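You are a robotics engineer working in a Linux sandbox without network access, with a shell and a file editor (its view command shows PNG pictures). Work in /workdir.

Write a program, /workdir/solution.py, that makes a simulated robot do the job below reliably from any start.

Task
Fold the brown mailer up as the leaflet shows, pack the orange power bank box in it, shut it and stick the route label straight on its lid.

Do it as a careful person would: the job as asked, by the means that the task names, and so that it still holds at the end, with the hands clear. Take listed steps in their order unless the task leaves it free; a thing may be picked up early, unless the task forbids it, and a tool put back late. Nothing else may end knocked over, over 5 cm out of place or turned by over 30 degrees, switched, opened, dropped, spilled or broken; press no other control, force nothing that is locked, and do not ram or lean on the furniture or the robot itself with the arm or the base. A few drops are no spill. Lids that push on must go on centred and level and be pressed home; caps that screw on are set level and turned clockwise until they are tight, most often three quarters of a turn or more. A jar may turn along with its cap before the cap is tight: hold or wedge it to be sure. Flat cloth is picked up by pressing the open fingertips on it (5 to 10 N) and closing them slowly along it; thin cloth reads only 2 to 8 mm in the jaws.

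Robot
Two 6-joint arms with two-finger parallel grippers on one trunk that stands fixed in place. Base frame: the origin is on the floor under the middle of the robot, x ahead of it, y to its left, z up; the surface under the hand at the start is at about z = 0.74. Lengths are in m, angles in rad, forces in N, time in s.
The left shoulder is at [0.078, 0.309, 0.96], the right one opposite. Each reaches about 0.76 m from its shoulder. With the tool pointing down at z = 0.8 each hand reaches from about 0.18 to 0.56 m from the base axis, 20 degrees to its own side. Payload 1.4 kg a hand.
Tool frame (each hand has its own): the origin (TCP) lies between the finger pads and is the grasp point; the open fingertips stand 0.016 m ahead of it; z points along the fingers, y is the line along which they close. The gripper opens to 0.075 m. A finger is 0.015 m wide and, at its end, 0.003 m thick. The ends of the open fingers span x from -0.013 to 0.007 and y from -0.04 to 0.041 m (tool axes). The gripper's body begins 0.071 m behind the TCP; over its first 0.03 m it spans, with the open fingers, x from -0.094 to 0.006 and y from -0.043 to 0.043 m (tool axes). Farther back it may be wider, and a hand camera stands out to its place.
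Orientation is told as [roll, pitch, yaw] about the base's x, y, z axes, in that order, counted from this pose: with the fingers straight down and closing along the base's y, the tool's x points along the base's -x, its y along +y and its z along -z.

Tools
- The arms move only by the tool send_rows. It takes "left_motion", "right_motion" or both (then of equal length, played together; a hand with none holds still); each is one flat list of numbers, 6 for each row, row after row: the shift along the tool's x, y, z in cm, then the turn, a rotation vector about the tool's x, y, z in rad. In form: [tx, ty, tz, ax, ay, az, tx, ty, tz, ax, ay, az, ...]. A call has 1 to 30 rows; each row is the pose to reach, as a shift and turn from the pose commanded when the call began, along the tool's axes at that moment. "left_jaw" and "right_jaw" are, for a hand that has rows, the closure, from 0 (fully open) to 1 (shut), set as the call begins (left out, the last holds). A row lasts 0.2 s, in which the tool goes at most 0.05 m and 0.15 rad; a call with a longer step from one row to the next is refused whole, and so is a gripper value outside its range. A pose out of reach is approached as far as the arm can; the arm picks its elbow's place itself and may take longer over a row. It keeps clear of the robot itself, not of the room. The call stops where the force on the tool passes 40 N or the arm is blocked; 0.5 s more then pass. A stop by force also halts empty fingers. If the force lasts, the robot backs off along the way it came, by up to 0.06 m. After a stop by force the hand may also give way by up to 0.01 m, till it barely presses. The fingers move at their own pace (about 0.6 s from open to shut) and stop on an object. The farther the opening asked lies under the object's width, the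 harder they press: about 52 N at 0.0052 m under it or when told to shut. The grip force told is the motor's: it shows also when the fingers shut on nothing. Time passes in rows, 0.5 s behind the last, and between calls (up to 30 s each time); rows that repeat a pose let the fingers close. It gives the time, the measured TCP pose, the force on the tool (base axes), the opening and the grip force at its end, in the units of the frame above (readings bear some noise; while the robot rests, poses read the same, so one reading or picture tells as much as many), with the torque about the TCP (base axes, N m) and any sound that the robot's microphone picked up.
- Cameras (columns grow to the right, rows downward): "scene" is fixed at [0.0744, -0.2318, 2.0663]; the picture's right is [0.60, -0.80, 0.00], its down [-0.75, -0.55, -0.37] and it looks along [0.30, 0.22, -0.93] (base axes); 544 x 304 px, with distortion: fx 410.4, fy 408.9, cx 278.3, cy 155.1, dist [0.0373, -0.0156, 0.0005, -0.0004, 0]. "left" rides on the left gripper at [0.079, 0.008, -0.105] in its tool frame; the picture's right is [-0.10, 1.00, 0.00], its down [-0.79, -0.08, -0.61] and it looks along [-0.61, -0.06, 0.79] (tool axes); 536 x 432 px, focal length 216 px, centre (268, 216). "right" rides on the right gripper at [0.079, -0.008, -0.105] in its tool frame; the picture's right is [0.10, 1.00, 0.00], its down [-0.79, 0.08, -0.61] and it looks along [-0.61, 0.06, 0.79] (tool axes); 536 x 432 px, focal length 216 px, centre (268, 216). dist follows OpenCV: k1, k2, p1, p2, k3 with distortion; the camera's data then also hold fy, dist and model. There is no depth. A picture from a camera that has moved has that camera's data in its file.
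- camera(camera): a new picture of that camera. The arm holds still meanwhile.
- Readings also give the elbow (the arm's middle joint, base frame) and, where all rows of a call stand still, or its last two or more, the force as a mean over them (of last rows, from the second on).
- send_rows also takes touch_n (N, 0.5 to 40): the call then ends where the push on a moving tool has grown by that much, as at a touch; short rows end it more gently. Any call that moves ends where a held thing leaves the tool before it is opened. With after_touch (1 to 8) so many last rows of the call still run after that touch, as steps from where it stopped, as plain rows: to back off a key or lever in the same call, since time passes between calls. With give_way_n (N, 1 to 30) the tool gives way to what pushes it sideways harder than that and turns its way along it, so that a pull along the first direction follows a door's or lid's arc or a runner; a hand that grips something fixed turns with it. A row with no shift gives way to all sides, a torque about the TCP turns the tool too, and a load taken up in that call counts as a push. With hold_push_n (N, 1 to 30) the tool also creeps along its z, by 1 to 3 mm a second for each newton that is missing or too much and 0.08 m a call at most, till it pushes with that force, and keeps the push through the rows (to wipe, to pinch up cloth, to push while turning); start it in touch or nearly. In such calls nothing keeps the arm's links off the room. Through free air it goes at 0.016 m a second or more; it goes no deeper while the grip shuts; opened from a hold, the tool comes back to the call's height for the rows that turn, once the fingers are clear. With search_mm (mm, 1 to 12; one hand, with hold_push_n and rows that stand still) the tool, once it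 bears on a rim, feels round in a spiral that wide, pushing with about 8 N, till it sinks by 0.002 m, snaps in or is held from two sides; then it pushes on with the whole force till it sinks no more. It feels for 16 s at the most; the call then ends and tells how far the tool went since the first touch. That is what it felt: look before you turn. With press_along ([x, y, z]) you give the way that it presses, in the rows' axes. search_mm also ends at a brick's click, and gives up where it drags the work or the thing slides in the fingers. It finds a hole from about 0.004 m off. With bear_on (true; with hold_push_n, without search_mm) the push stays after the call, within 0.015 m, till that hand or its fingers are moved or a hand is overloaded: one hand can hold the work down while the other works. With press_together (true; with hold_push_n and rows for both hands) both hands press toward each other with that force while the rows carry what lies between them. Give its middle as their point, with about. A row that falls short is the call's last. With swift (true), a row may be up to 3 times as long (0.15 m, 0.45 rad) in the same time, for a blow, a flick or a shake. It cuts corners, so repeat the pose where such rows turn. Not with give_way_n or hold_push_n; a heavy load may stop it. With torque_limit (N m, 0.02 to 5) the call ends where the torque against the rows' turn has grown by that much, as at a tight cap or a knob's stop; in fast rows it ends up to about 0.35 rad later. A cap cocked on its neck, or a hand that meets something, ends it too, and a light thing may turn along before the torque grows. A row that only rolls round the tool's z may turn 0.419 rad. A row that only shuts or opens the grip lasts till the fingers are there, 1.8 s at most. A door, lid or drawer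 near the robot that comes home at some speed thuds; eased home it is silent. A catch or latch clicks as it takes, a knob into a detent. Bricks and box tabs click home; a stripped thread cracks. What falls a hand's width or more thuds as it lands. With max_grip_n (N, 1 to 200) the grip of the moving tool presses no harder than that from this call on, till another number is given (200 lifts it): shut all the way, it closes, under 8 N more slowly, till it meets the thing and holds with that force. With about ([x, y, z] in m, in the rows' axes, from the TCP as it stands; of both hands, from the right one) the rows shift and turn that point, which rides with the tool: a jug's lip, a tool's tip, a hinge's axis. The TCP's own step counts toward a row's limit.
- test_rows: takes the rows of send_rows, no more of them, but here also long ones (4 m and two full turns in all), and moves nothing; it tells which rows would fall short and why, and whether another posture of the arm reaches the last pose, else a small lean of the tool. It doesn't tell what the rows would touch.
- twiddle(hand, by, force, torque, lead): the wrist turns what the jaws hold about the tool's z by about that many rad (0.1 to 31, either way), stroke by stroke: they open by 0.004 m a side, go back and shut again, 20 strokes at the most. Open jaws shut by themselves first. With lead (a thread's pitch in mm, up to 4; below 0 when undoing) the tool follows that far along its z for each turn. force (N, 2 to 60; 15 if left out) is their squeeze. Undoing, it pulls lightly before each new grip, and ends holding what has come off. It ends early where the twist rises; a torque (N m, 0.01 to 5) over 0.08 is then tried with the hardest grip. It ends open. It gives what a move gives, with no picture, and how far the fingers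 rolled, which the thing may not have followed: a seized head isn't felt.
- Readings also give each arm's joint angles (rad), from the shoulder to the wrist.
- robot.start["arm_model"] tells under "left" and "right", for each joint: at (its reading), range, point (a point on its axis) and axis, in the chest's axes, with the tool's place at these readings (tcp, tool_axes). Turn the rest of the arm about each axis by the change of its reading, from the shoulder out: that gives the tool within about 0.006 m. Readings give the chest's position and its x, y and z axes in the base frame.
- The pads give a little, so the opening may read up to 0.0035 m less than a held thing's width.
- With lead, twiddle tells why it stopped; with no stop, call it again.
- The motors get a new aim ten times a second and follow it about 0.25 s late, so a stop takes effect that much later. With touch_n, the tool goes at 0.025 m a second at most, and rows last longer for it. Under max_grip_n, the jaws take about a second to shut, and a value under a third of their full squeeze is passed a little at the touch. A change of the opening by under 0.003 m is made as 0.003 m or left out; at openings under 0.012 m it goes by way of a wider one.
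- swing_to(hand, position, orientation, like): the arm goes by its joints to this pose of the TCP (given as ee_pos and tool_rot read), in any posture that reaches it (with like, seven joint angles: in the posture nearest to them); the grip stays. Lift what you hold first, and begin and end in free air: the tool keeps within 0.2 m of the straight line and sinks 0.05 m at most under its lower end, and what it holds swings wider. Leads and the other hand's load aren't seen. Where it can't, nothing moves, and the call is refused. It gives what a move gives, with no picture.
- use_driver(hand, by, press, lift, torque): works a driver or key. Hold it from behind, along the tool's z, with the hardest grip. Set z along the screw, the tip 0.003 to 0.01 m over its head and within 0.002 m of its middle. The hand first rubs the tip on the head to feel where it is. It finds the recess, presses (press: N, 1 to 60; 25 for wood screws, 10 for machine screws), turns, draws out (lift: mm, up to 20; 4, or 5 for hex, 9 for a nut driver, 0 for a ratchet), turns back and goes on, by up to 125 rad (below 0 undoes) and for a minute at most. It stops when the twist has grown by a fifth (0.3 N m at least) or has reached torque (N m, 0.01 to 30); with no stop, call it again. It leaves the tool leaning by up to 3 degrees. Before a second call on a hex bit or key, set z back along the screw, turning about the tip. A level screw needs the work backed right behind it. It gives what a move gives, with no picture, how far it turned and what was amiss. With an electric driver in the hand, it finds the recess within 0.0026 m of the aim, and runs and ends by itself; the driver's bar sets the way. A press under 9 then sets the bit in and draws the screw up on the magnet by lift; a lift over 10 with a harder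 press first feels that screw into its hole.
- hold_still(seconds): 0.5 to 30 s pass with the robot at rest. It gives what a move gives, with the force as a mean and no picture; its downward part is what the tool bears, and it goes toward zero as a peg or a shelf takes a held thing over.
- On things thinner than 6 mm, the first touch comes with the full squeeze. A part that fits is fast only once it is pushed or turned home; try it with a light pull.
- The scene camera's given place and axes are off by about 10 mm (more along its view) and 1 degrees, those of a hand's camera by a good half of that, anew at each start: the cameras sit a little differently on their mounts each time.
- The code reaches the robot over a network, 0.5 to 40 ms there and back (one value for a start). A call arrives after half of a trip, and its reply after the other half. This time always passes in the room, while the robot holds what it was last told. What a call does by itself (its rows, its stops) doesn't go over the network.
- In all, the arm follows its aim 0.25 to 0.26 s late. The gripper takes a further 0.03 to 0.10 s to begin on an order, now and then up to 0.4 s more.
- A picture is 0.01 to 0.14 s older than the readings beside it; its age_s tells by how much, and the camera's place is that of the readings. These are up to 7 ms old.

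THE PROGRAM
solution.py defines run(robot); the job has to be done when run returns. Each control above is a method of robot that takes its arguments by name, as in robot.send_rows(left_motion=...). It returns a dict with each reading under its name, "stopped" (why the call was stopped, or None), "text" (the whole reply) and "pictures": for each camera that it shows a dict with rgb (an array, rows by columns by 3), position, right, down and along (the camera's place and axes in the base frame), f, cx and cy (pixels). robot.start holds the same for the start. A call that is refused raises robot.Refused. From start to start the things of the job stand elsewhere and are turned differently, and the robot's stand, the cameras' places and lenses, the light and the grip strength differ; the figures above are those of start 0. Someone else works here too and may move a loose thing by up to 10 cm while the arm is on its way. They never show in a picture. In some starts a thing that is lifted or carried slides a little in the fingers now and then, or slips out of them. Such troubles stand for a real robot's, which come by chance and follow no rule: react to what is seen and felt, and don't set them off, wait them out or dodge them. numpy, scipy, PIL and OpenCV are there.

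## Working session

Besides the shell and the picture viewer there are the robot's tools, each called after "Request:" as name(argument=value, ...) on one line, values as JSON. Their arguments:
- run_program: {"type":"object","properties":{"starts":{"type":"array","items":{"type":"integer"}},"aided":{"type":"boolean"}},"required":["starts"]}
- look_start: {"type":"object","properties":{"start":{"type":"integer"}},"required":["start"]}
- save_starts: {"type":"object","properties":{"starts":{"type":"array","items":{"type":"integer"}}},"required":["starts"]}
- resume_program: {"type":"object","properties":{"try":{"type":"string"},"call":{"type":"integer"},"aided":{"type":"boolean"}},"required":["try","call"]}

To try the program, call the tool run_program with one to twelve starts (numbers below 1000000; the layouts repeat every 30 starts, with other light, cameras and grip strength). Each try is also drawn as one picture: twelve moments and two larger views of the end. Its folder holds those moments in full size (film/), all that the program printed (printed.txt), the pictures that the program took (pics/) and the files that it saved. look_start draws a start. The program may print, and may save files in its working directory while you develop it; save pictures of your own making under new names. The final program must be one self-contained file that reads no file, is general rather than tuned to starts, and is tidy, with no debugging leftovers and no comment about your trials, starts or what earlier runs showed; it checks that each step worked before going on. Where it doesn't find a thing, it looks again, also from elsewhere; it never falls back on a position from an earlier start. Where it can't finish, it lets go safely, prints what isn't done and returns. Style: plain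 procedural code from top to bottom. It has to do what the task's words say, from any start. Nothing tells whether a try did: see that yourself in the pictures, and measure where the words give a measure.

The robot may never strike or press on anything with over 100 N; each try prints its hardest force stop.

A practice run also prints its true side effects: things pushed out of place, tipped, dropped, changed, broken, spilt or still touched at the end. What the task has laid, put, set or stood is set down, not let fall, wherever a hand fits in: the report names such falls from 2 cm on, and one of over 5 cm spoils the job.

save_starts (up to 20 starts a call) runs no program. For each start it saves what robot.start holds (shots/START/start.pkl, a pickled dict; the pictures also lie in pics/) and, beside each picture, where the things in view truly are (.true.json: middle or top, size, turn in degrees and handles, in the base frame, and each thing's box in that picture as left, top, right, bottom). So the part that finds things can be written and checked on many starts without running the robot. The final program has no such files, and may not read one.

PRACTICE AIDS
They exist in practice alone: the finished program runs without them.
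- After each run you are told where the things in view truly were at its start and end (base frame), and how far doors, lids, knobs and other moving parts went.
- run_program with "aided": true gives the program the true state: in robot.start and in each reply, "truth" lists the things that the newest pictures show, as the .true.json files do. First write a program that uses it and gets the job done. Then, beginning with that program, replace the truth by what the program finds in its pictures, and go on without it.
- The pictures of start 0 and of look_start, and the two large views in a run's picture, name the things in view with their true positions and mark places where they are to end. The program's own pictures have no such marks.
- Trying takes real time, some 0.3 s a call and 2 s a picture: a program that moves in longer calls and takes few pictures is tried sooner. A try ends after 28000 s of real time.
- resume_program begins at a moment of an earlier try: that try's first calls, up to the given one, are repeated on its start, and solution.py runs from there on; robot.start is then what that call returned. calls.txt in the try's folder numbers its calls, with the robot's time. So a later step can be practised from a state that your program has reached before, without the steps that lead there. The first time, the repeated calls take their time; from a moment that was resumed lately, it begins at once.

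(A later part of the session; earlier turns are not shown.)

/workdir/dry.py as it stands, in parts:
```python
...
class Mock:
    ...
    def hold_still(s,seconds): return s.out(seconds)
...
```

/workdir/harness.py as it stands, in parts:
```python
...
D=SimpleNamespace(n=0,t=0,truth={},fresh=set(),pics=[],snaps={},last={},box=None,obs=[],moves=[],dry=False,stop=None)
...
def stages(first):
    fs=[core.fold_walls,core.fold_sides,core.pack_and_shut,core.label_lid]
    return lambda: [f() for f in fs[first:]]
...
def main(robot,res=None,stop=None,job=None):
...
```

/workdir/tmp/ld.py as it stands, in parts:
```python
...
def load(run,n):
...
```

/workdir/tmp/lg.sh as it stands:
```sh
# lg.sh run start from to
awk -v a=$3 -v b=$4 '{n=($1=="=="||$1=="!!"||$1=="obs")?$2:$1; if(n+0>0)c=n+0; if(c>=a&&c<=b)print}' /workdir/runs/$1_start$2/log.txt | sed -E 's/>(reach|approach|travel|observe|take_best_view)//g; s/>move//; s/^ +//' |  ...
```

View /workdir/runs/106_start101/film.png

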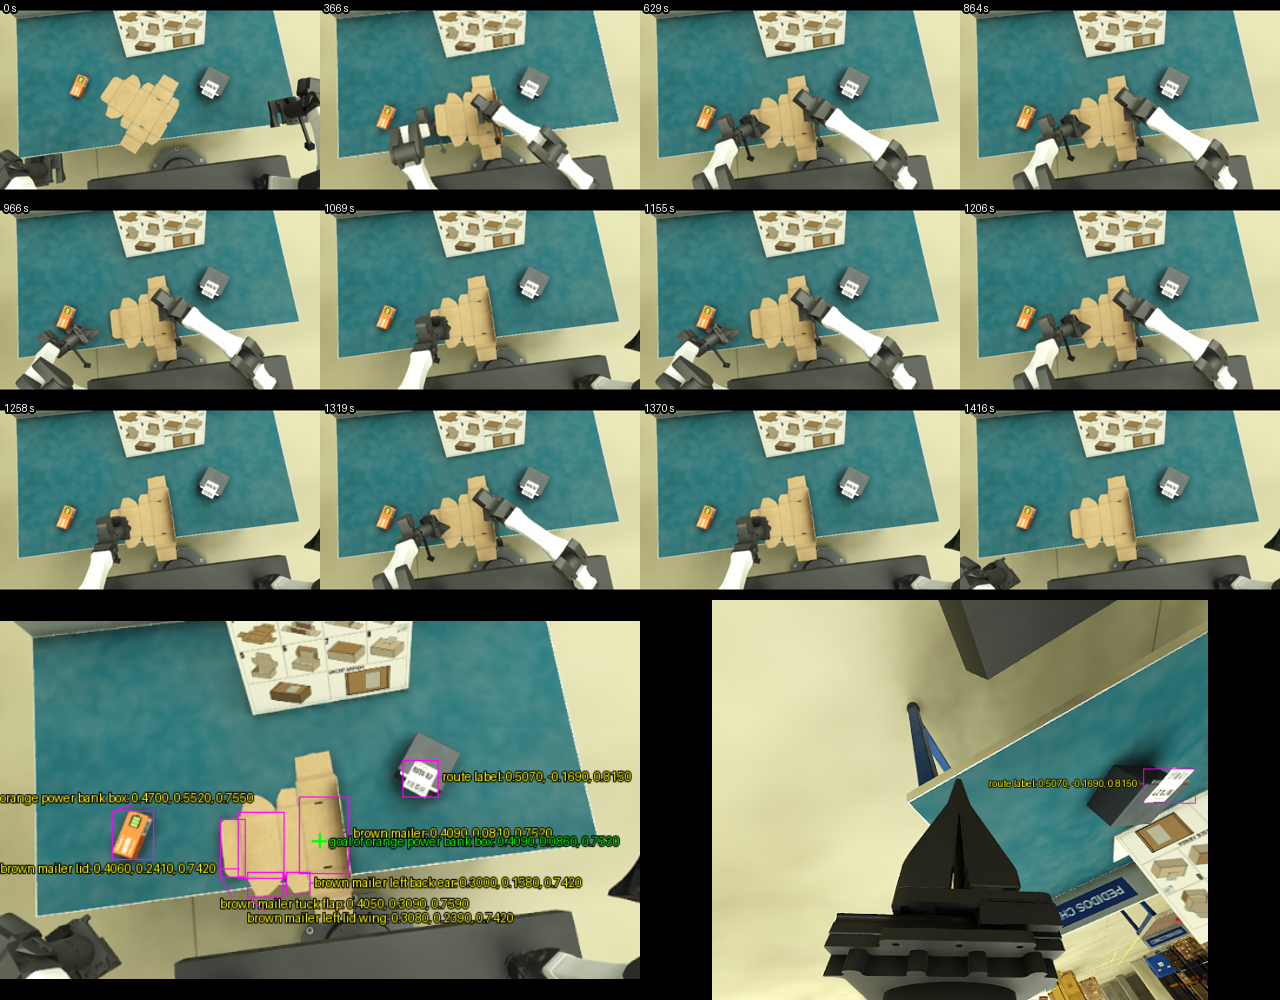

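```bash
cd /workdir && ls runs/106_start101; grep -n "^ *2\(0[4-6]\|1[5-7]\|2[5-8]\)\b" runs/106_start101/calls.txt | cut -c1-400; grep "^  2\(0[4-6]\|1[5-7]\|2[5-8]\) " runs/106_start101/log.txt | cut -c1-420; python - <<'E'
import pickle,numpy as np
np.set_printoptions(precision=3,suppress=True,linewidth=200)
for m in pickle.load(open('runs/106_start101/moves.pkl','rb')):
    if 204<=m['n']<=233 and m['hand']=='right': print(m['n'],m['rows'],m['aim'],'lead',m['lead'],'lag',m['aim']+m['lead']-m['read'],m['stop'])
E
grep -n "LOW\b\|HIGH\b" src/b_arm.py | head
```

```text
calls.txt
core.py
film
film.png
log.txt
moves.pkl
pics
pics.pkl
printed.txt
snaps.pkl
solution.py
204:204 340.6 s send_rows
205:205 345.0 s send_rows
206:206 345.7 s swing_to
215:215 361.4 s send_rows
216:216 362.6 s send_rows
217:217 366.2 s send_rows
225:225 378.8 s hold_still
226:226 381.8 s send_rows
227:227 384.1 s send_rows
228:228 386.0 s send_rows
  204 fold_walls:2938>raise_back>reach>travel l(-28,298,55)e(-2,2,-1)g0/38 
  205 fold_walls:2938>raise_back>seize>approach>reach>travel r(-36,-57,79)e(-9,4,1)g45/0 
  206 fold_walls:2938>raise_back>seize>approach>reach>travel>command_anew 
  215 fold_walls:2938>raise_back>move r(-27,-61,34)e(1,-7,1)g3/26 fr=87 tilt24
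  216 fold_walls:2938>raise_back>set_jaws r(-30,-51,28)e(-3,-6,-5)g75/0 fr=83 li=-0 box(-1,-11,1) tilt22
  217 fold_walls:2938>raise_back>bear_down>move r(-23,-24,12)e(5,8,7)g75/0 L1:11 ba=23 li=6 box(1,8,-0) tilt6
  225 fold_walls:2938>raise_back>wait 
  226 fold_walls:2938>raise_back>move l(-28,214,36)e(4,4,-4)g0/38 L3:11 ba=38
  227 fold_walls:2938>raise_back>move r(-28,-18,147)e(19,22,58)g75/0 L3:16 fr=84 tu=-1 box(16,34,3) tilt15
  228 fold_walls:2938>raise_back>observe>take_best_view>travel r(-23,43,208)e(12,9,75)g75/0 L1:14 tilt15
205 19 [0.702 0.738 1.376 0.846 1.565 0.724] lead [ 0.006  0.027 -0.021 -0.021 -0.019  0.018] lag [-0.001  0.031 -0.031 -0.02   0.003  0.019] None
210 5 [0.709 0.811 1.422 0.725 1.565 0.732] lead [ 0.006  0.027  0.014 -0.021  0.019  0.018] lag [ 0.005  0.03   0.009 -0.024  0.015  0.017] None
211 1 [0.709 0.811 1.422 0.725 1.565 0.732] lead [ 0.006  0.027  0.014 -0.021  0.019  0.018] lag [ 0.003  0.025  0.008 -0.01   0.017  0.012] None
213 15 [ 0.347  0.877  2.116 -0.583  0.677  0.828] lead [-0.006  0.025  0.013 -0.023 -0.02   0.018] lag [-0.001  0.033  0.014 -0.032 -0.011  0.024] None
215 8 [0.565 0.683 1.811 0.275 1.249 0.679] lead [ 0.006  0.026 -0.02   0.022  0.02   0.018] lag [ 0.016  0.038 -0.022  0.016  0.019  0.029] None
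216 1 [0.565 0.683 1.811 0.275 1.249 0.679] lead [ 0.006  0.026 -0.02   0.022  0.02   0.018] lag [ 0.007  0.024 -0.019  0.009  0.014  0.016] None
217 15 [0.778 1.077 1.216 0.911 1.745 0.777] lead [ 0.006  0.028  0.014  0.02   0.019 -0.018] lag [ 0.002  0.109  0.043  0.057  0.059 -0.015] None
227 9 [0.775 0.902 1.03  1.146 1.704 0.779] lead [-0.006 -0.038 -0.021  0.02  -0.019 -0.018] lag [ 0.015  0.129 -0.114  0.164  0.046 -0.025] None
228 5 [0.888 0.792 1.079 0.885 1.752 0.663] lead [ 0.006 -0.038  0.015 -0.022  0.019 -0.018] lag [ 0.025  0.141 -0.081  0.099  0.048 -0.035] None
233 5 [0.768 0.856 1.152 0.991 1.76  0.732] lead [-0.006  0.028  0.014  0.02   0.019  0.018] lag [ 0.012  0.159 -0.024  0.129  0.055  0.003] None
6:LOW = np.array([-2.58, -1.53, 0.04, -1.53, 0.04, -2.05])
7:HIGH = np.array([3.01, 2.05, 2.85, 1.53, 3.10, 2.05])
68:    return np.nan_to_num(np.minimum(q - LOW, HIGH - q), nan=-1).min(-1)
```

```bash
cd /workdir && cat > solution.py <<'E'
import sys
sys.path.insert(0,'/workdir')
import harness
def run(robot):
    class T:
        start=robot.start; Refused=robot.Refused
        def __getattr__(s,name):
            def f(**k):
                r=getattr(robot,name)(**k)
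                with open('texts.txt','a') as o: print('##',harness.D.n+1,name,{a:b for a,b in k.items() if 'motion' not in a},r['stopped'],'\n'+r['text'],file=o)
                return r
            return f
    n=[0]
    def stop(name,args):
        n[0]+=1; return n[0]>1
    harness.main(T(),res=('106_start101',203),stop=stop,job=harness.stages(0))
E
```

```text
(no output)
```

Request:
resume_program(try="106_start101", call=203, aided=true)

```text
start 101: the program ran to its end; ended at 384 s after 28 calls; force stops 1, the hardest at 40 N; side effects: none; picture: runs/107_start101/film.png
truly, at the start (base frame, m): brown mailer middle [0.44, 0.137, 0.741], turned -39.0 degrees; orange power bank box middle [0.622, 0.478, 0.755], turned -27.0 degrees; brown mailer inside top [0.442, 0.14, 0.743], turned -39.0 degrees; route label middle [0.507, -0.169, 0.815], turned -126.0 degrees; label feeder middle [0.545, -0.195, 0.777], turned -126.0 degrees; brown mailer left inner wall middle [0.297, 0.251, 0.741], turned to -0.0 degrees (shut 90.0, open 0.0); brown mailer left wall top middle [0.322, 0.231, 0.741], turned to -0.0 degrees (shut 90.0, open 0.0); brown mailer left back ear middle [0.406, 0.266, 0.741], turned to 0.0 degrees (shut 90.0, open 0.0); brown mailer left lid wing middle [0.463, 0.324, 0.741], turned to 0.0 degrees (shut 90.0, open 0.0); brown mailer left outer wall middle [0.348, 0.211, 0.741], turned to -0.0 degrees (shut 90.0, open 0.0)
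truly, at the end (base frame, m): brown mailer middle [0.412, 0.054, 0.741], turned 2.0 degrees; orange power bank box middle [0.47, 0.552, 0.755], turned -25.0 degrees; brown mailer inside top [0.412, 0.058, 0.743], turned 2.0 degrees; route label middle [0.507, -0.169, 0.815], turned -126.0 degrees; brown mailer lid middle [0.408, 0.183, 0.819], turned to -1.2 degrees (shut 90.0, open 0.0); brown mailer tuck flap middle [0.407, 0.237, 0.871], turned to -1.4 degrees (shut 90.0, open 0.0); brown mailer back wall middle [0.41, 0.127, 0.763], turned to 45.7 degrees (shut 90.0, open 0.0); brown mailer left lid wing middle [0.31, 0.18, 0.819], turned to 0.6 degrees (shut 90.0, open 0.0); brown mailer left back ear middle [0.303, 0.122, 0.762], turned to 0.8 degrees (shut 90.0, open 0.0); brown mailer front wall middle [0.414, -0.001, 0.77], turned to 82.8 degrees (shut 90.0, open 0.0); brown mailer left outer wall middle [0.294, 0.051, 0.742], turned to 0.4 degrees (shut 90.0, open 0.0); brown mailer right lid wing middle [0.507, 0.186, 0.819], turned to 0.1 degrees (shut 90.0, open 0.0); brown mailer left wall top middle [0.262, 0.05, 0.742], turned to -0.0 degrees (shut 90.0, open 0.0); brown mailer right back ear middle [0.518, 0.129, 0.762], turned to 0.1 degrees (shut 90.0, open 0.0); brown mailer left inner wall middle [0.23, 0.049, 0.742], turned to -0.0 degrees (shut 90.0, open 0.0); brown mailer right front ear middle [0.521, 0.002, 0.769], turned to -1.2 degrees (shut 90.0, open 0.0)
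truly, parts that move: brown mailer left inner wall turns from 90 (shut) to 0 (open) degrees: -0 at the start, -0 to -0 on the way, -0 at the end; brown mailer left wall top turns from 90 (shut) to 0 (open) degrees: -0 at the start, -0 to -0 on the way, -0 at the end; brown mailer left back ear turns from 90 (shut) to 0 (open) degrees: 0 at the start, 0 to 0.8 on the way, 0.8 at the end; brown mailer left lid wing turns from 90 (shut) to 0 (open) degrees: 0 at the start, 0 to 0.6 on the way, 0.6 at the end; brown mailer left outer wall turns from 90 (shut) to 0 (open) degrees: -0 at the start, -0 to 1.9 on the way, 0.4 at the end; brown mailer left front ear turns from 90 (shut) to 0 (open) degrees: -0 at the start, -8.3 to -0 on the way, -1.2 at the end; brown mailer lid turns from 90 (shut) to 0 (open) degrees: -0 at the start, -3.5 to 2.9 on the way, -1.2 at the end; brown mailer back wall turns from 90 (shut) to 0 (open) degrees: -0 at the start, -1.9 to 87.9 on the way, 45.7 at the end
```

```bash
cd /workdir
bash tmp/lg.sh 107 101 213 231 150; grep -A14 "^## 217\|^## 221" runs/107_start101/texts.txt | cut -c1-330; grep -v "^t:\|^left_\|^right_\|^chest\|^##" runs/107_start101/texts.txt | cut -c1-200 | sort | uniq -c | sort -rn | head
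```

```text
213 fold_walls:2938>raise_back r(-27,-78,16)e(0,-2,-1)g3/26 fr=49 box(-0,-8,-0) tilt21
214 fold_walls:2938>raise_back l(-26,106,41)e(2,7,1)g0/38 fr=52 ba=-2 li=-3 tu=-3 ou-=2 box(1,-5,-0) tilt25
215 fold_walls:2938>raise_back r(-28,-60,33)e(1,-7,-0)g3/26 fr=88 box(1,-3,-0) tilt25
216 fold_walls:2938>raise_back>set_jaws r(-30,-50,29)e(-3,-5,-4)g75/0 fr=83 li=-0 tu=-1 box(-2,-8,-0) tilt22
217 fold_walls:2938>raise_back>bear_down r(-23,-25,10)e(5,7,5)g75/0 L1:10 ba=28 li=3 box(0,8,1) tilt4
218 fold_walls:2938>raise_back>look ba=31 tilt2
219 fold_walls:2938>raise_back>look ba=34 li=1
obs 220 slr err(-0,4,-1) fr83/78
221 fold_walls:2938>raise_back>drive l(-28,95,37)e(-1,9,-3)g0/39 ba=42 box(-0,-4,0)
222 fold_walls:2938>raise_back>drive l(-26,63,57)e(1,-10,10)g0/38 ba=81
223 fold_walls:2938>raise_back>drive l(-29,61,42)e(-2,1,-7)g0/38 
224 fold_walls:2938>raise_back>drive l(-26,55,43)e(1,4,-5)g0/39 ba=88 li=-3
225 fold_walls:2938>raise_back>wait 
226 fold_walls:2938>raise_back l(-22,191,39)e(3,1,-0)g0/39 ba=46 li=-1
227 fold_walls:2938>raise_back r(-24,-24,88)e(3,2,-1)g75/0 
228 fold_walls:2938>raise_back r(-31,49,94)e(-2,-0,1)g75/0 
obs 231 slr err(-0,0,-0) 
== stop 231 t=384 cpu=3
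end 231 t=384 cpu=3
## 217 send_rows {} None 
t: 364.9
left_ee_pos: [0.3775, 0.1758, 0.7771]
left_tool_rot: [-1.382, 0.009, 0.194]
left_contact_force: [0.3, 1.7, -0.1]
left_wrist_torque: [-0.12, 0.16, -0.03]
left_finger_gap: 0.0
left_finger_force: 38.8
left_joint angles: [-0.134, 0.929, 0.0, 2.131, -0.208, 0.197, 0.304]
left_elbow: [0.2891, 0.331, 1.1179]
right_ee_pos: [0.3843, 0.0332, 0.7643]
right_tool_rot: [-0.039, -0.15, 0.007]
right_contact_force: [-2.7, -3.0, 13.2]
right_wrist_torque: [0.36, 0.09, 0.03]
right_finger_gap: 0.0751
--
## 221 send_rows {} None 
t: 366.6
left_ee_pos: [0.3778, 0.166, 0.7801]
left_tool_rot: [-1.393, 0.011, 0.216]
left_contact_force: [-1.1, 10.0, 2.7]
left_wrist_torque: [0.07, 0.08, -0.04]
left_finger_gap: 0.0
left_finger_force: 39.2
left_joint angles: [-0.108, 0.929, 0.0, 2.22, -0.541, 0.208, 0.555]
left_elbow: [0.2899, 0.325, 1.1182]
right_ee_pos: [0.3847, 0.0292, 0.7615]
right_tool_rot: [-0.061, -0.15, 0.008]
right_contact_force: [-2.0, -3.0, 15.5]
right_wrist_torque: [0.71, -0.03, -0.04]
right_finger_gap: 0.0748
     19 stops so far: 1, the hardest at 40 N
      9 taken
      5 right joints allow a turn about the tool's z of: [1.222, -2.967]
      3 right joints allow a turn about the tool's z of: [1.222, -2.793]
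      3 left joints allow a turn about the tool's z of: [2.618, -1.571]
      2 the left forearm leant on something, up to 7 N
      1 the left forearm leant on something, up to 4 N
      1 right joints allow a turn about the tool's z of: [1.571, -2.618]
      1 left joints allow a turn about the tool's z of: [2.793, -1.396]
      1 left joints allow a turn about the tool's z of: [2.443, -1.745]
```

```bash
cd /workdir && grep -B22 "leant" runs/107_start101/texts.txt | grep "^##\|leant" | cut -c1-100; cat > solution.py <<'E'
def run(robot):
    print(robot.start['stopped'])
    print('\n'.join(l for l in robot.start['text'].split('\n') if not l.startswith(('left_','chest'))))
    r=robot.hold_still(seconds=1)
    print('\n'.join(l for l in r['text'].split('\n') if not l.startswith(('left_','chest'))))
E
```

```text
## 214 send_rows {} None 
the left forearm leant on something, up to 7 N
## 215 send_rows {} None 
the left forearm leant on something, up to 7 N
## 216 send_rows {'max_grip_n': 200, 'right_jaw': 0.0} None 
the left forearm leant on something, up to 4 N
```

Request:
resume_program(try="106_start101", call=222, aided=true)

```text
start 101: the program ran to its end; ended at 371 s after 1 calls; force stops 0; side effects: post box is still touched; post box front is still touched; post box back is still touched; post box lid is still touched; picture: runs/108_start101/film.png
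truly, at the start (base frame, m): brown mailer middle [0.44, 0.137, 0.741], turned -39.0 degrees; orange power bank box middle [0.622, 0.478, 0.755], turned -27.0 degrees; brown mailer inside top [0.442, 0.14, 0.743], turned -39.0 degrees; route label middle [0.507, -0.169, 0.815], turned -126.0 degrees; label feeder middle [0.545, -0.195, 0.777], turned -126.0 degrees; brown mailer left inner wall middle [0.297, 0.251, 0.741], turned to -0.0 degrees (shut 90.0, open 0.0); brown mailer left wall top middle [0.322, 0.231, 0.741], turned to -0.0 degrees (shut 90.0, open 0.0); brown mailer left back ear middle [0.406, 0.266, 0.741], turned to 0.0 degrees (shut 90.0, open 0.0); brown mailer left lid wing middle [0.463, 0.324, 0.741], turned to 0.0 degrees (shut 90.0, open 0.0); brown mailer left outer wall middle [0.348, 0.211, 0.741], turned to -0.0 degrees (shut 90.0, open 0.0)
truly, at the end (base frame, m): brown mailer middle [0.416, 0.037, 0.741], turned 0.0 degrees; orange power bank box middle [0.47, 0.552, 0.755], turned -25.0 degrees; brown mailer inside top [0.416, 0.041, 0.743], turned 0.0 degrees; route label middle [0.507, -0.169, 0.815], turned -126.0 degrees; brown mailer front wall middle [0.416, -0.014, 0.771], turned to 90.7 degrees (shut 90.0, open 0.0); brown mailer lid middle [0.416, 0.148, 0.832], turned to 0.7 degrees (shut 90.0, open 0.0); brown mailer back wall middle [0.416, 0.105, 0.766], turned to 56.3 degrees (shut 90.0, open 0.0); brown mailer left lid wing middle [0.317, 0.148, 0.833], turned to 0.6 degrees (shut 90.0, open 0.0); brown mailer left front ear middle [0.309, -0.015, 0.77], turned to -1.2 degrees (shut 90.0, open 0.0); brown mailer left back ear middle [0.309, 0.104, 0.765], turned to 0.8 degrees (shut 90.0, open 0.0); brown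 mailer left outer wall middle [0.298, 0.037, 0.742], turned to 0.0 degrees (shut 90.0, open 0.0); brown mailer tuck flap middle [0.416, 0.19, 0.896], turned to -1.4 degrees (shut 90.0, open 0.0); brown mailer left wall top middle [0.265, 0.037, 0.742], turned to -0.0 degrees (shut 90.0, open 0.0); brown mailer right lid wing middle [0.514, 0.149, 0.833], turned to 0.1 degrees (shut 90.0, open 0.0); brown mailer right front ear middle [0.524, -0.014, 0.77], turned to -1.2 degrees (shut 90.0, open 0.0); brown mailer right back ear middle [0.523, 0.104, 0.765], turned to 0.1 degrees (shut 90.0, open 0.0)
truly, parts that move: brown mailer left inner wall turns from 90 (shut) to 0 (open) degrees: -0 at the start, -0 to -0 on the way, -0 at the end; brown mailer left wall top turns from 90 (shut) to 0 (open) degrees: -0 at the start, -0 to -0 on the way, -0 at the end; brown mailer left back ear turns from 90 (shut) to 0 (open) degrees: 0 at the start, 0 to 0.8 on the way, 0.8 at the end; brown mailer left lid wing turns from 90 (shut) to 0 (open) degrees: 0 at the start, 0 to 0.6 on the way, 0.6 at the end; brown mailer left outer wall turns from 90 (shut) to 0 (open) degrees: -0 at the start, -0 to 1.9 on the way, 0 at the end; brown mailer left front ear turns from 90 (shut) to 0 (open) degrees: -1.2 at the start, -1.2 to -1.2 on the way, -1.2 at the end; brown mailer front wall turns from 90 (shut) to 0 (open) degrees: 83.2 at the start, 48 to 90.7 on the way, 90.7 at the end; brown mailer back wall turns from 90 (shut) to 0 (open) degrees: -0 at the start, -1.8 to 60.7 on the way, 56.3 at the end
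None
t: 369.4
right_ee_pos: [0.3881, 0.0257, 0.7644]
right_tool_rot: [-0.062, -0.157, -0.004]
right_contact_force: [0.6, -2.3, 1.8]
right_wrist_torque: [0.13, -0.07, -0.06]
right_finger_gap: 0.0748
right_finger_force: 0.0
right_joint angles: [0.771, 1.004, 0.0, 1.183, 0.887, 1.726, 0.775]
right_elbow: [0.234, -0.1311, 1.1019]
left joints allow a turn about the tool's z of: [2.618, -1.571]
stops so far: 1, the hardest at 40 N
t: 370.9
right_ee_pos: [0.3881, 0.0258, 0.7644]
right_tool_rot: [-0.062, -0.157, -0.004]
right_contact_force: [0.0, -2.4, 2.5]
right_mean force: [0.24, -1.56, 1.95]
right_wrist_torque: [0.13, -0.03, -0.07]
right_finger_gap: 0.0748
right_finger_force: 0.1
right_joint angles: [0.771, 1.004, 0.0, 1.183, 0.887, 1.724, 0.775]
right_elbow: [0.234, -0.1311, 1.1019]
stops so far: 1, the hardest at 40 N
```

```bash
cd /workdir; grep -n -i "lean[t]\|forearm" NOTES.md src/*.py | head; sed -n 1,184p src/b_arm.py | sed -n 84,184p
```

```text
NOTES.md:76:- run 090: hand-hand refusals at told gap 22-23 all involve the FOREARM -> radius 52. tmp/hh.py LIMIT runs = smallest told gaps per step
src/b_arm.py:124:    forearm = elbow + (wrist - elbow) * np.linspace(0, 1, 6)[:, None]
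src/b_arm.py:126:    return np.concatenate([apply(T, balls[:, :3]), motor, forearm], -2), np.r_[balls[:, 3], 43, 29, [54] * 5, 46]

def misreading(hand, q):
    """True joint angles less the motors' readings."""
    return S.arm[hand].zero + S.arm[hand].sag * weight_torques(hand, q)


def trailing(hand, q, heading):
    """How far joints that turn one way or the other stay behind what they are told."""
    load = weight_torques(hand, q)
    return np.sign(heading) * (S.arm[hand].friction + LOAD_FRICTION * np.abs(load)) - DROOP * load


def tool_pose(hand):
    """Where the tool truly is."""
    arm = S.arm[hand]
    lag = arm.aim + arm.lead - arm.read
    strain = np.sign(lag) * BACKLASH + SAG * STIFFNESS * (lag - np.clip(lag, *trailing(hand, arm.read, [[-1], [1]])))
    return forward(hand, arm.read + misreading(hand, arm.read) - strain)


# ---------------------------------------------------------------- keeping clear

FINGER_BALLS = np.array([(0, 2, 11, 5.5), (-2, 3, -4, 8), (-14, 3, -6, 7), (-3, 5, -24, 11), (-26, 5, -24, 11),
                         (-4, 10, -45, 13), (-30, 10, -45, 13), (-56, 10, -48, 12), (-85, 10, -57, 12)], float)
PALM_BALLS = np.array([(x, y, -80, 19) for x in (-12, -46, -80) for y in (-25, 0, 25)] + [
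    (-44, 0, -112, 34), (-44, 0, -145, 34), (-44, 0, -172, 38), (79, 0, -105, 18), (45, 0, -118, 13),
    (15, 0, -115, 13)], float)

NO_LOAD = np.zeros((0, 4))

TRUNK = [(pose([0, 0, 600]), np.array([168, 480, 262])), (pose([-50, 0, 1000]), np.array([110, 130, 400])),
         (pose([60, 300, 900]), np.array([66, 66, 110])), (pose([60, -300, 900]), np.array([66, 66, 110]))]


def arm_balls(hand, q, gap):
    """Centres and radii of balls that cover fingers, palm, camera and arm. The two fingertips come first."""
    T, axes, points = chain(hand, q)
    fingers = [(x, s * (y + gap / 2), z, r) for x, y, z, r in FINGER_BALLS for s in (1, -1)]
    balls = np.vstack([fingers, PALM_BALLS, S.arm[hand].load])
    elbow, wrist = points[..., 2:3, :], points[..., 3:4, :]
    forearm = elbow + (wrist - elbow) * np.linspace(0, 1, 6)[:, None]
    motor = points[..., 4:5, :] + SIDE[hand] * axes[..., 4:5, :] * np.array([[-70], [39]])
    return np.concatenate([apply(T, balls[:, :3]), motor, forearm], -2), np.r_[balls[:, 3], 43, 29, [54] * 5, 46]


def balls_now(hand):
    return arm_balls(hand, S.arm[hand].q, S.arm[hand].gap)


def gap_to_blocks(balls, blocks):
    """For each posture, the least distance from the balls to any of the blocks."""
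    centres, radii = balls
    if not blocks:
        return np.full(centres.shape[:-2], 1e3)
    poses, halves = (np.array(part) for part in zip(*blocks))
    axes = poses[:, :3, :3].transpose(1, 2, 0).reshape(3, -1)
    origins = np.einsum('bi,bij->jb', poses[:, :3, 3], poses[:, :3, :3])
    beyond = np.abs((centres @ axes).reshape(*centres.shape[:-1], 3, -1) - origins) - halves.T
    distance = np.sqrt((np.maximum(beyond, 0) ** 2).sum(-2)) + np.minimum(beyond.max(-2), 0)
    return (distance.min(-1) - radii).min(-1)


def gap_to_balls(balls, others):
    a, b = balls[0], np.swapaxes(others[0], -1, -2)
    distance = np.sqrt(np.abs((a * a).sum(-1)[..., None] + (b * b).sum(-2)[..., None, :] - 2 * a @ b))
    return (distance - balls[1][:, None] - others[1]).min((-1, -2))


def gap_to_table(balls):
    return (balls[0][..., 2] - balls[1]).min(-1) - TABLE


def gap_to_trunk(balls):
    return gap_to_blocks(balls, TRUNK)


def stance(hand, q, aims, gap):
    """An arm's balls twice: where it is, and where the robot reckons it to be from what it was told."""
    centres, radii = arm_balls(hand, aims, gap)
    return arm_balls(hand, q, gap), (apply(FOOT[hand] @ inverse(S.arm[hand].foot), centres), radii)


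def as_one(stances):
    """Many stances of an arm merged into one that covers them all."""
    return [(centres.reshape(-1, 3), np.resize(radii, centres.size // 3)) for centres, radii in stances]


def stance_now(hand):
    arm = S.arm[hand]
    return as_one(stance(hand, arm.q, np.array([arm.read, arm.aim + arm.lead]), arm.gap))


def gap_between(own, other):
    """How much nearer two arms may come before they touch, or before the robot refuses."""
    return np.minimum(gap_to_balls(own[0], other[0]) - 7, gap_to_balls(own[1], other[1]) - 12)


def gap_to_body(own):
    return np.minimum(gap_to_trunk(own[0]) - 4, gap_to_trunk(own[1]) - 15)
```

Request:
resume_program(try="106_start101", call=221, aided=true)

```text
start 101: the program ran to its end; ended at 370 s after 1 calls; force stops 0; side effects: post box is still touched; post box front is still touched; post box back is still touched; post box lid is still touched; picture: runs/109_start101/film.png
truly, at the start (base frame, m): brown mailer middle [0.44, 0.137, 0.741], turned -39.0 degrees; orange power bank box middle [0.622, 0.478, 0.755], turned -27.0 degrees; brown mailer inside top [0.442, 0.14, 0.743], turned -39.0 degrees; route label middle [0.507, -0.169, 0.815], turned -126.0 degrees; label feeder middle [0.545, -0.195, 0.777], turned -126.0 degrees; brown mailer left inner wall middle [0.297, 0.251, 0.741], turned to -0.0 degrees (shut 90.0, open 0.0); brown mailer left wall top middle [0.322, 0.231, 0.741], turned to -0.0 degrees (shut 90.0, open 0.0); brown mailer left back ear middle [0.406, 0.266, 0.741], turned to 0.0 degrees (shut 90.0, open 0.0); brown mailer left lid wing middle [0.463, 0.324, 0.741], turned to 0.0 degrees (shut 90.0, open 0.0); brown mailer left outer wall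 middle [0.348, 0.211, 0.741], turned to -0.0 degrees (shut 90.0, open 0.0)
truly, at the end (base frame, m): brown mailer middle [0.415, 0.046, 0.741], turned 0.0 degrees; orange power bank box middle [0.47, 0.552, 0.755], turned -25.0 degrees; brown mailer inside top [0.415, 0.05, 0.743], turned 0.0 degrees; route label middle [0.507, -0.169, 0.815], turned -126.0 degrees; brown mailer front wall middle [0.415, -0.008, 0.771], turned to 85.8 degrees (shut 90.0, open 0.0); brown mailer lid middle [0.415, 0.187, 0.803], turned to 4.4 degrees (shut 90.0, open 0.0); brown mailer back wall middle [0.415, 0.122, 0.757], turned to 32.4 degrees (shut 90.0, open 0.0); brown mailer left lid wing middle [0.316, 0.187, 0.803], turned to 0.6 degrees (shut 90.0, open 0.0); brown mailer left front ear middle [0.307, -0.008, 0.769], turned to -1.2 degrees (shut 90.0, open 0.0); brown mailer left back ear middle [0.307, 0.121, 0.757], turned to 0.8 degrees (shut 90.0, open 0.0); brown mailer left outer wall middle [0.297, 0.046, 0.742], turned to 0.1 degrees (shut 90.0, open 0.0); brown mailer tuck flap middle [0.415, 0.248, 0.848], turned to -1.4 degrees (shut 90.0, open 0.0); brown mailer left wall top middle [0.264, 0.046, 0.742], turned to -0.0 degrees (shut 90.0, open 0.0); brown mailer right lid wing middle [0.513, 0.187, 0.803], turned to 0.1 degrees (shut 90.0, open 0.0); brown mailer right front ear middle [0.522, -0.008, 0.769], turned to -1.2 degrees (shut 90.0, open 0.0); brown mailer right back ear middle [0.522, 0.121, 0.757], turned to 0.1 degrees (shut 90.0, open 0.0)
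truly, parts that move: brown mailer left inner wall turns from 90 (shut) to 0 (open) degrees: -0 at the start, -0 to -0 on the way, -0 at the end; brown mailer left wall top turns from 90 (shut) to 0 (open) degrees: -0 at the start, -0 to -0 on the way, -0 at the end; brown mailer left back ear turns from 90 (shut) to 0 (open) degrees: 0 at the start, 0 to 0.8 on the way, 0.8 at the end; brown mailer left lid wing turns from 90 (shut) to 0 (open) degrees: 0 at the start, 0 to 0.6 on the way, 0.6 at the end; brown mailer left outer wall turns from 90 (shut) to 0 (open) degrees: -0 at the start, -0 to 1.9 on the way, 0.1 at the end; brown mailer left front ear turns from 90 (shut) to 0 (open) degrees: -1.2 at the start, -1.2 to -1.2 on the way, -1.2 at the end; brown mailer front wall turns from 90 (shut) to 0 (open) degrees: 83.2 at the start, 48 to 87.4 on the way, 85.8 at the end; brown mailer back wall turns from 90 (shut) to 0 (open) degrees: -0 at the start, -1.8 to 32.9 on the way, 32.4 at the end
None
t: 368.3
right_ee_pos: [0.3871, 0.0307, 0.7638]
right_tool_rot: [-0.045, -0.155, -0.002]
right_contact_force: [0.6, -2.4, 3.3]
right_wrist_torque: [0.31, 0.01, -0.07]
right_finger_gap: 0.0748
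right_finger_force: 0.0
right_joint angles: [0.777, 1.005, 0.0, 1.185, 0.874, 1.712, 0.777]
right_elbow: [0.233, -0.1301, 1.1019]
left joints allow a turn about the tool's z of: [2.618, -1.571]
stops so far: 1, the hardest at 40 N
t: 369.8
right_ee_pos: [0.3873, 0.0296, 0.7642]
right_tool_rot: [-0.051, -0.159, -0.002]
right_contact_force: [-0.3, -1.5, 1.0]
right_mean force: [-0.2, -1.74, 2.21]
right_wrist_torque: [0.15, -0.02, -0.06]
right_finger_gap: 0.0748
right_finger_force: 0.2
right_joint angles: [0.775, 1.004, 0.0, 1.183, 0.876, 1.717, 0.777]
right_elbow: [0.233, -0.1301, 1.1019]
stops so far: 1, the hardest at 40 N
```

Request:
resume_program(try="106_start101", call=217, aided=true)

```text
start 101: the program ran to its end; ended at 367 s after 1 calls; force stops 1, the hardest at 40 N; side effects: post box is still touched; post box lid is still touched; picture: runs/110_start101/film.png
truly, at the start (base frame, m): brown mailer middle [0.44, 0.137, 0.741], turned -39.0 degrees; orange power bank box middle [0.622, 0.478, 0.755], turned -27.0 degrees; brown mailer inside top [0.442, 0.14, 0.743], turned -39.0 degrees; route label middle [0.507, -0.169, 0.815], turned -126.0 degrees; label feeder middle [0.545, -0.195, 0.777], turned -126.0 degrees; brown mailer left inner wall middle [0.297, 0.251, 0.741], turned to -0.0 degrees (shut 90.0, open 0.0); brown mailer left wall top middle [0.322, 0.231, 0.741], turned to -0.0 degrees (shut 90.0, open 0.0); brown mailer left back ear middle [0.406, 0.266, 0.741], turned to 0.0 degrees (shut 90.0, open 0.0); brown mailer left lid wing middle [0.463, 0.324, 0.741], turned to 0.0 degrees (shut 90.0, open 0.0); brown mailer left outer wall middle [0.348, 0.211, 0.741], turned to -0.0 degrees (shut 90.0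, open 0.0)
truly, at the end (base frame, m): brown mailer middle [0.412, 0.058, 0.742], turned 1.0 degrees; orange power bank box middle [0.47, 0.552, 0.755], turned -25.0 degrees; brown mailer inside top [0.412, 0.062, 0.743], turned 1.0 degrees; route label middle [0.507, -0.169, 0.815], turned -126.0 degrees; brown mailer front wall middle [0.413, 0.003, 0.77], turned to 83.1 degrees (shut 90.0, open 0.0); brown mailer lid middle [0.409, 0.199, 0.804], turned to 2.0 degrees (shut 90.0, open 0.0); brown mailer back wall middle [0.41, 0.134, 0.758], turned to 33.8 degrees (shut 90.0, open 0.0); brown mailer left lid wing middle [0.31, 0.197, 0.804], turned to 0.6 degrees (shut 90.0, open 0.0); brown mailer left front ear middle [0.306, 0.0, 0.769], turned to -1.2 degrees (shut 90.0, open 0.0); brown mailer left back ear middle [0.303, 0.13, 0.757], turned to 0.8 degrees (shut 90.0, open 0.0); brown mailer left outer wall middle [0.294, 0.055, 0.742], turned to 0.8 degrees (shut 90.0, open 0.0); brown mailer tuck flap middle [0.407, 0.261, 0.847], turned to -1.5 degrees (shut 90.0, open 0.0); brown mailer left wall top middle [0.261, 0.055, 0.742], turned to -0.0 degrees (shut 90.0, open 0.0); brown mailer right lid wing middle [0.507, 0.202, 0.804], turned to 0.1 degrees (shut 90.0, open 0.0); brown mailer right front ear middle [0.521, 0.005, 0.769], turned to -1.2 degrees (shut 90.0, open 0.0); brown mailer right back ear middle [0.518, 0.136, 0.757], turned to 0.1 degrees (shut 90.0, open 0.0)
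truly, parts that move: brown mailer left inner wall turns from 90 (shut) to 0 (open) degrees: -0 at the start, -0 to -0 on the way, -0 at the end; brown mailer left wall top turns from 90 (shut) to 0 (open) degrees: -0 at the start, -0 to -0 on the way, -0 at the end; brown mailer left back ear turns from 90 (shut) to 0 (open) degrees: 0 at the start, 0 to 0.8 on the way, 0.8 at the end; brown mailer left lid wing turns from 90 (shut) to 0 (open) degrees: 0 at the start, 0 to 0.6 on the way, 0.6 at the end; brown mailer left outer wall turns from 90 (shut) to 0 (open) degrees: -0 at the start, -0 to 1.9 on the way, 0.8 at the end; brown mailer left front ear turns from 90 (shut) to 0 (open) degrees: -1.2 at the start, -1.2 to -1.2 on the way, -1.2 at the end; brown mailer front wall turns from 90 (shut) to 0 (open) degrees: 83.2 at the start, 48 to 87.4 on the way, 83.1 at the end; brown mailer back wall turns from 90 (shut) to 0 (open) degrees: -0 at the start, -1.8 to 33.8 on the way, 33.8 at the end
None
t: 366.2
right_ee_pos: [0.3848, 0.0333, 0.7668]
right_tool_rot: [-0.038, -0.153, 0.005]
right_contact_force: [-2.0, -2.2, 15.8]
right_wrist_torque: [0.29, -0.07, -0.09]
right_finger_gap: 0.0751
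right_finger_force: 0.1
right_joint angles: [0.782, 0.997, 0.0, 1.187, 0.874, 1.705, 0.773]
right_elbow: [0.232, -0.1301, 1.1029]
right joints allow a turn about the tool's z of: [1.222, -2.967]
stops so far: 1, the hardest at 40 N
t: 367.0
right_ee_pos: [0.3864, 0.0343, 0.763]
right_tool_rot: [-0.035, -0.157, 0.0]
right_contact_force: [-0.7, -1.0, 2.3]
right_mean force: [-3.24, -3.15, 15.81]
right_wrist_torque: [0.18, -0.06, -0.02]
right_finger_gap: 0.0748
right_finger_force: 0.2
right_joint angles: [0.78, 1.007, 0.0, 1.185, 0.862, 1.705, 0.777]
right_elbow: [0.233, -0.129, 1.101]
stops so far: 2, the hardest at 40 N
stopped (right hand): the force on the tool passed its limit at 40 N (the readings are from after the stop); the commanded pose is now the measured one
```

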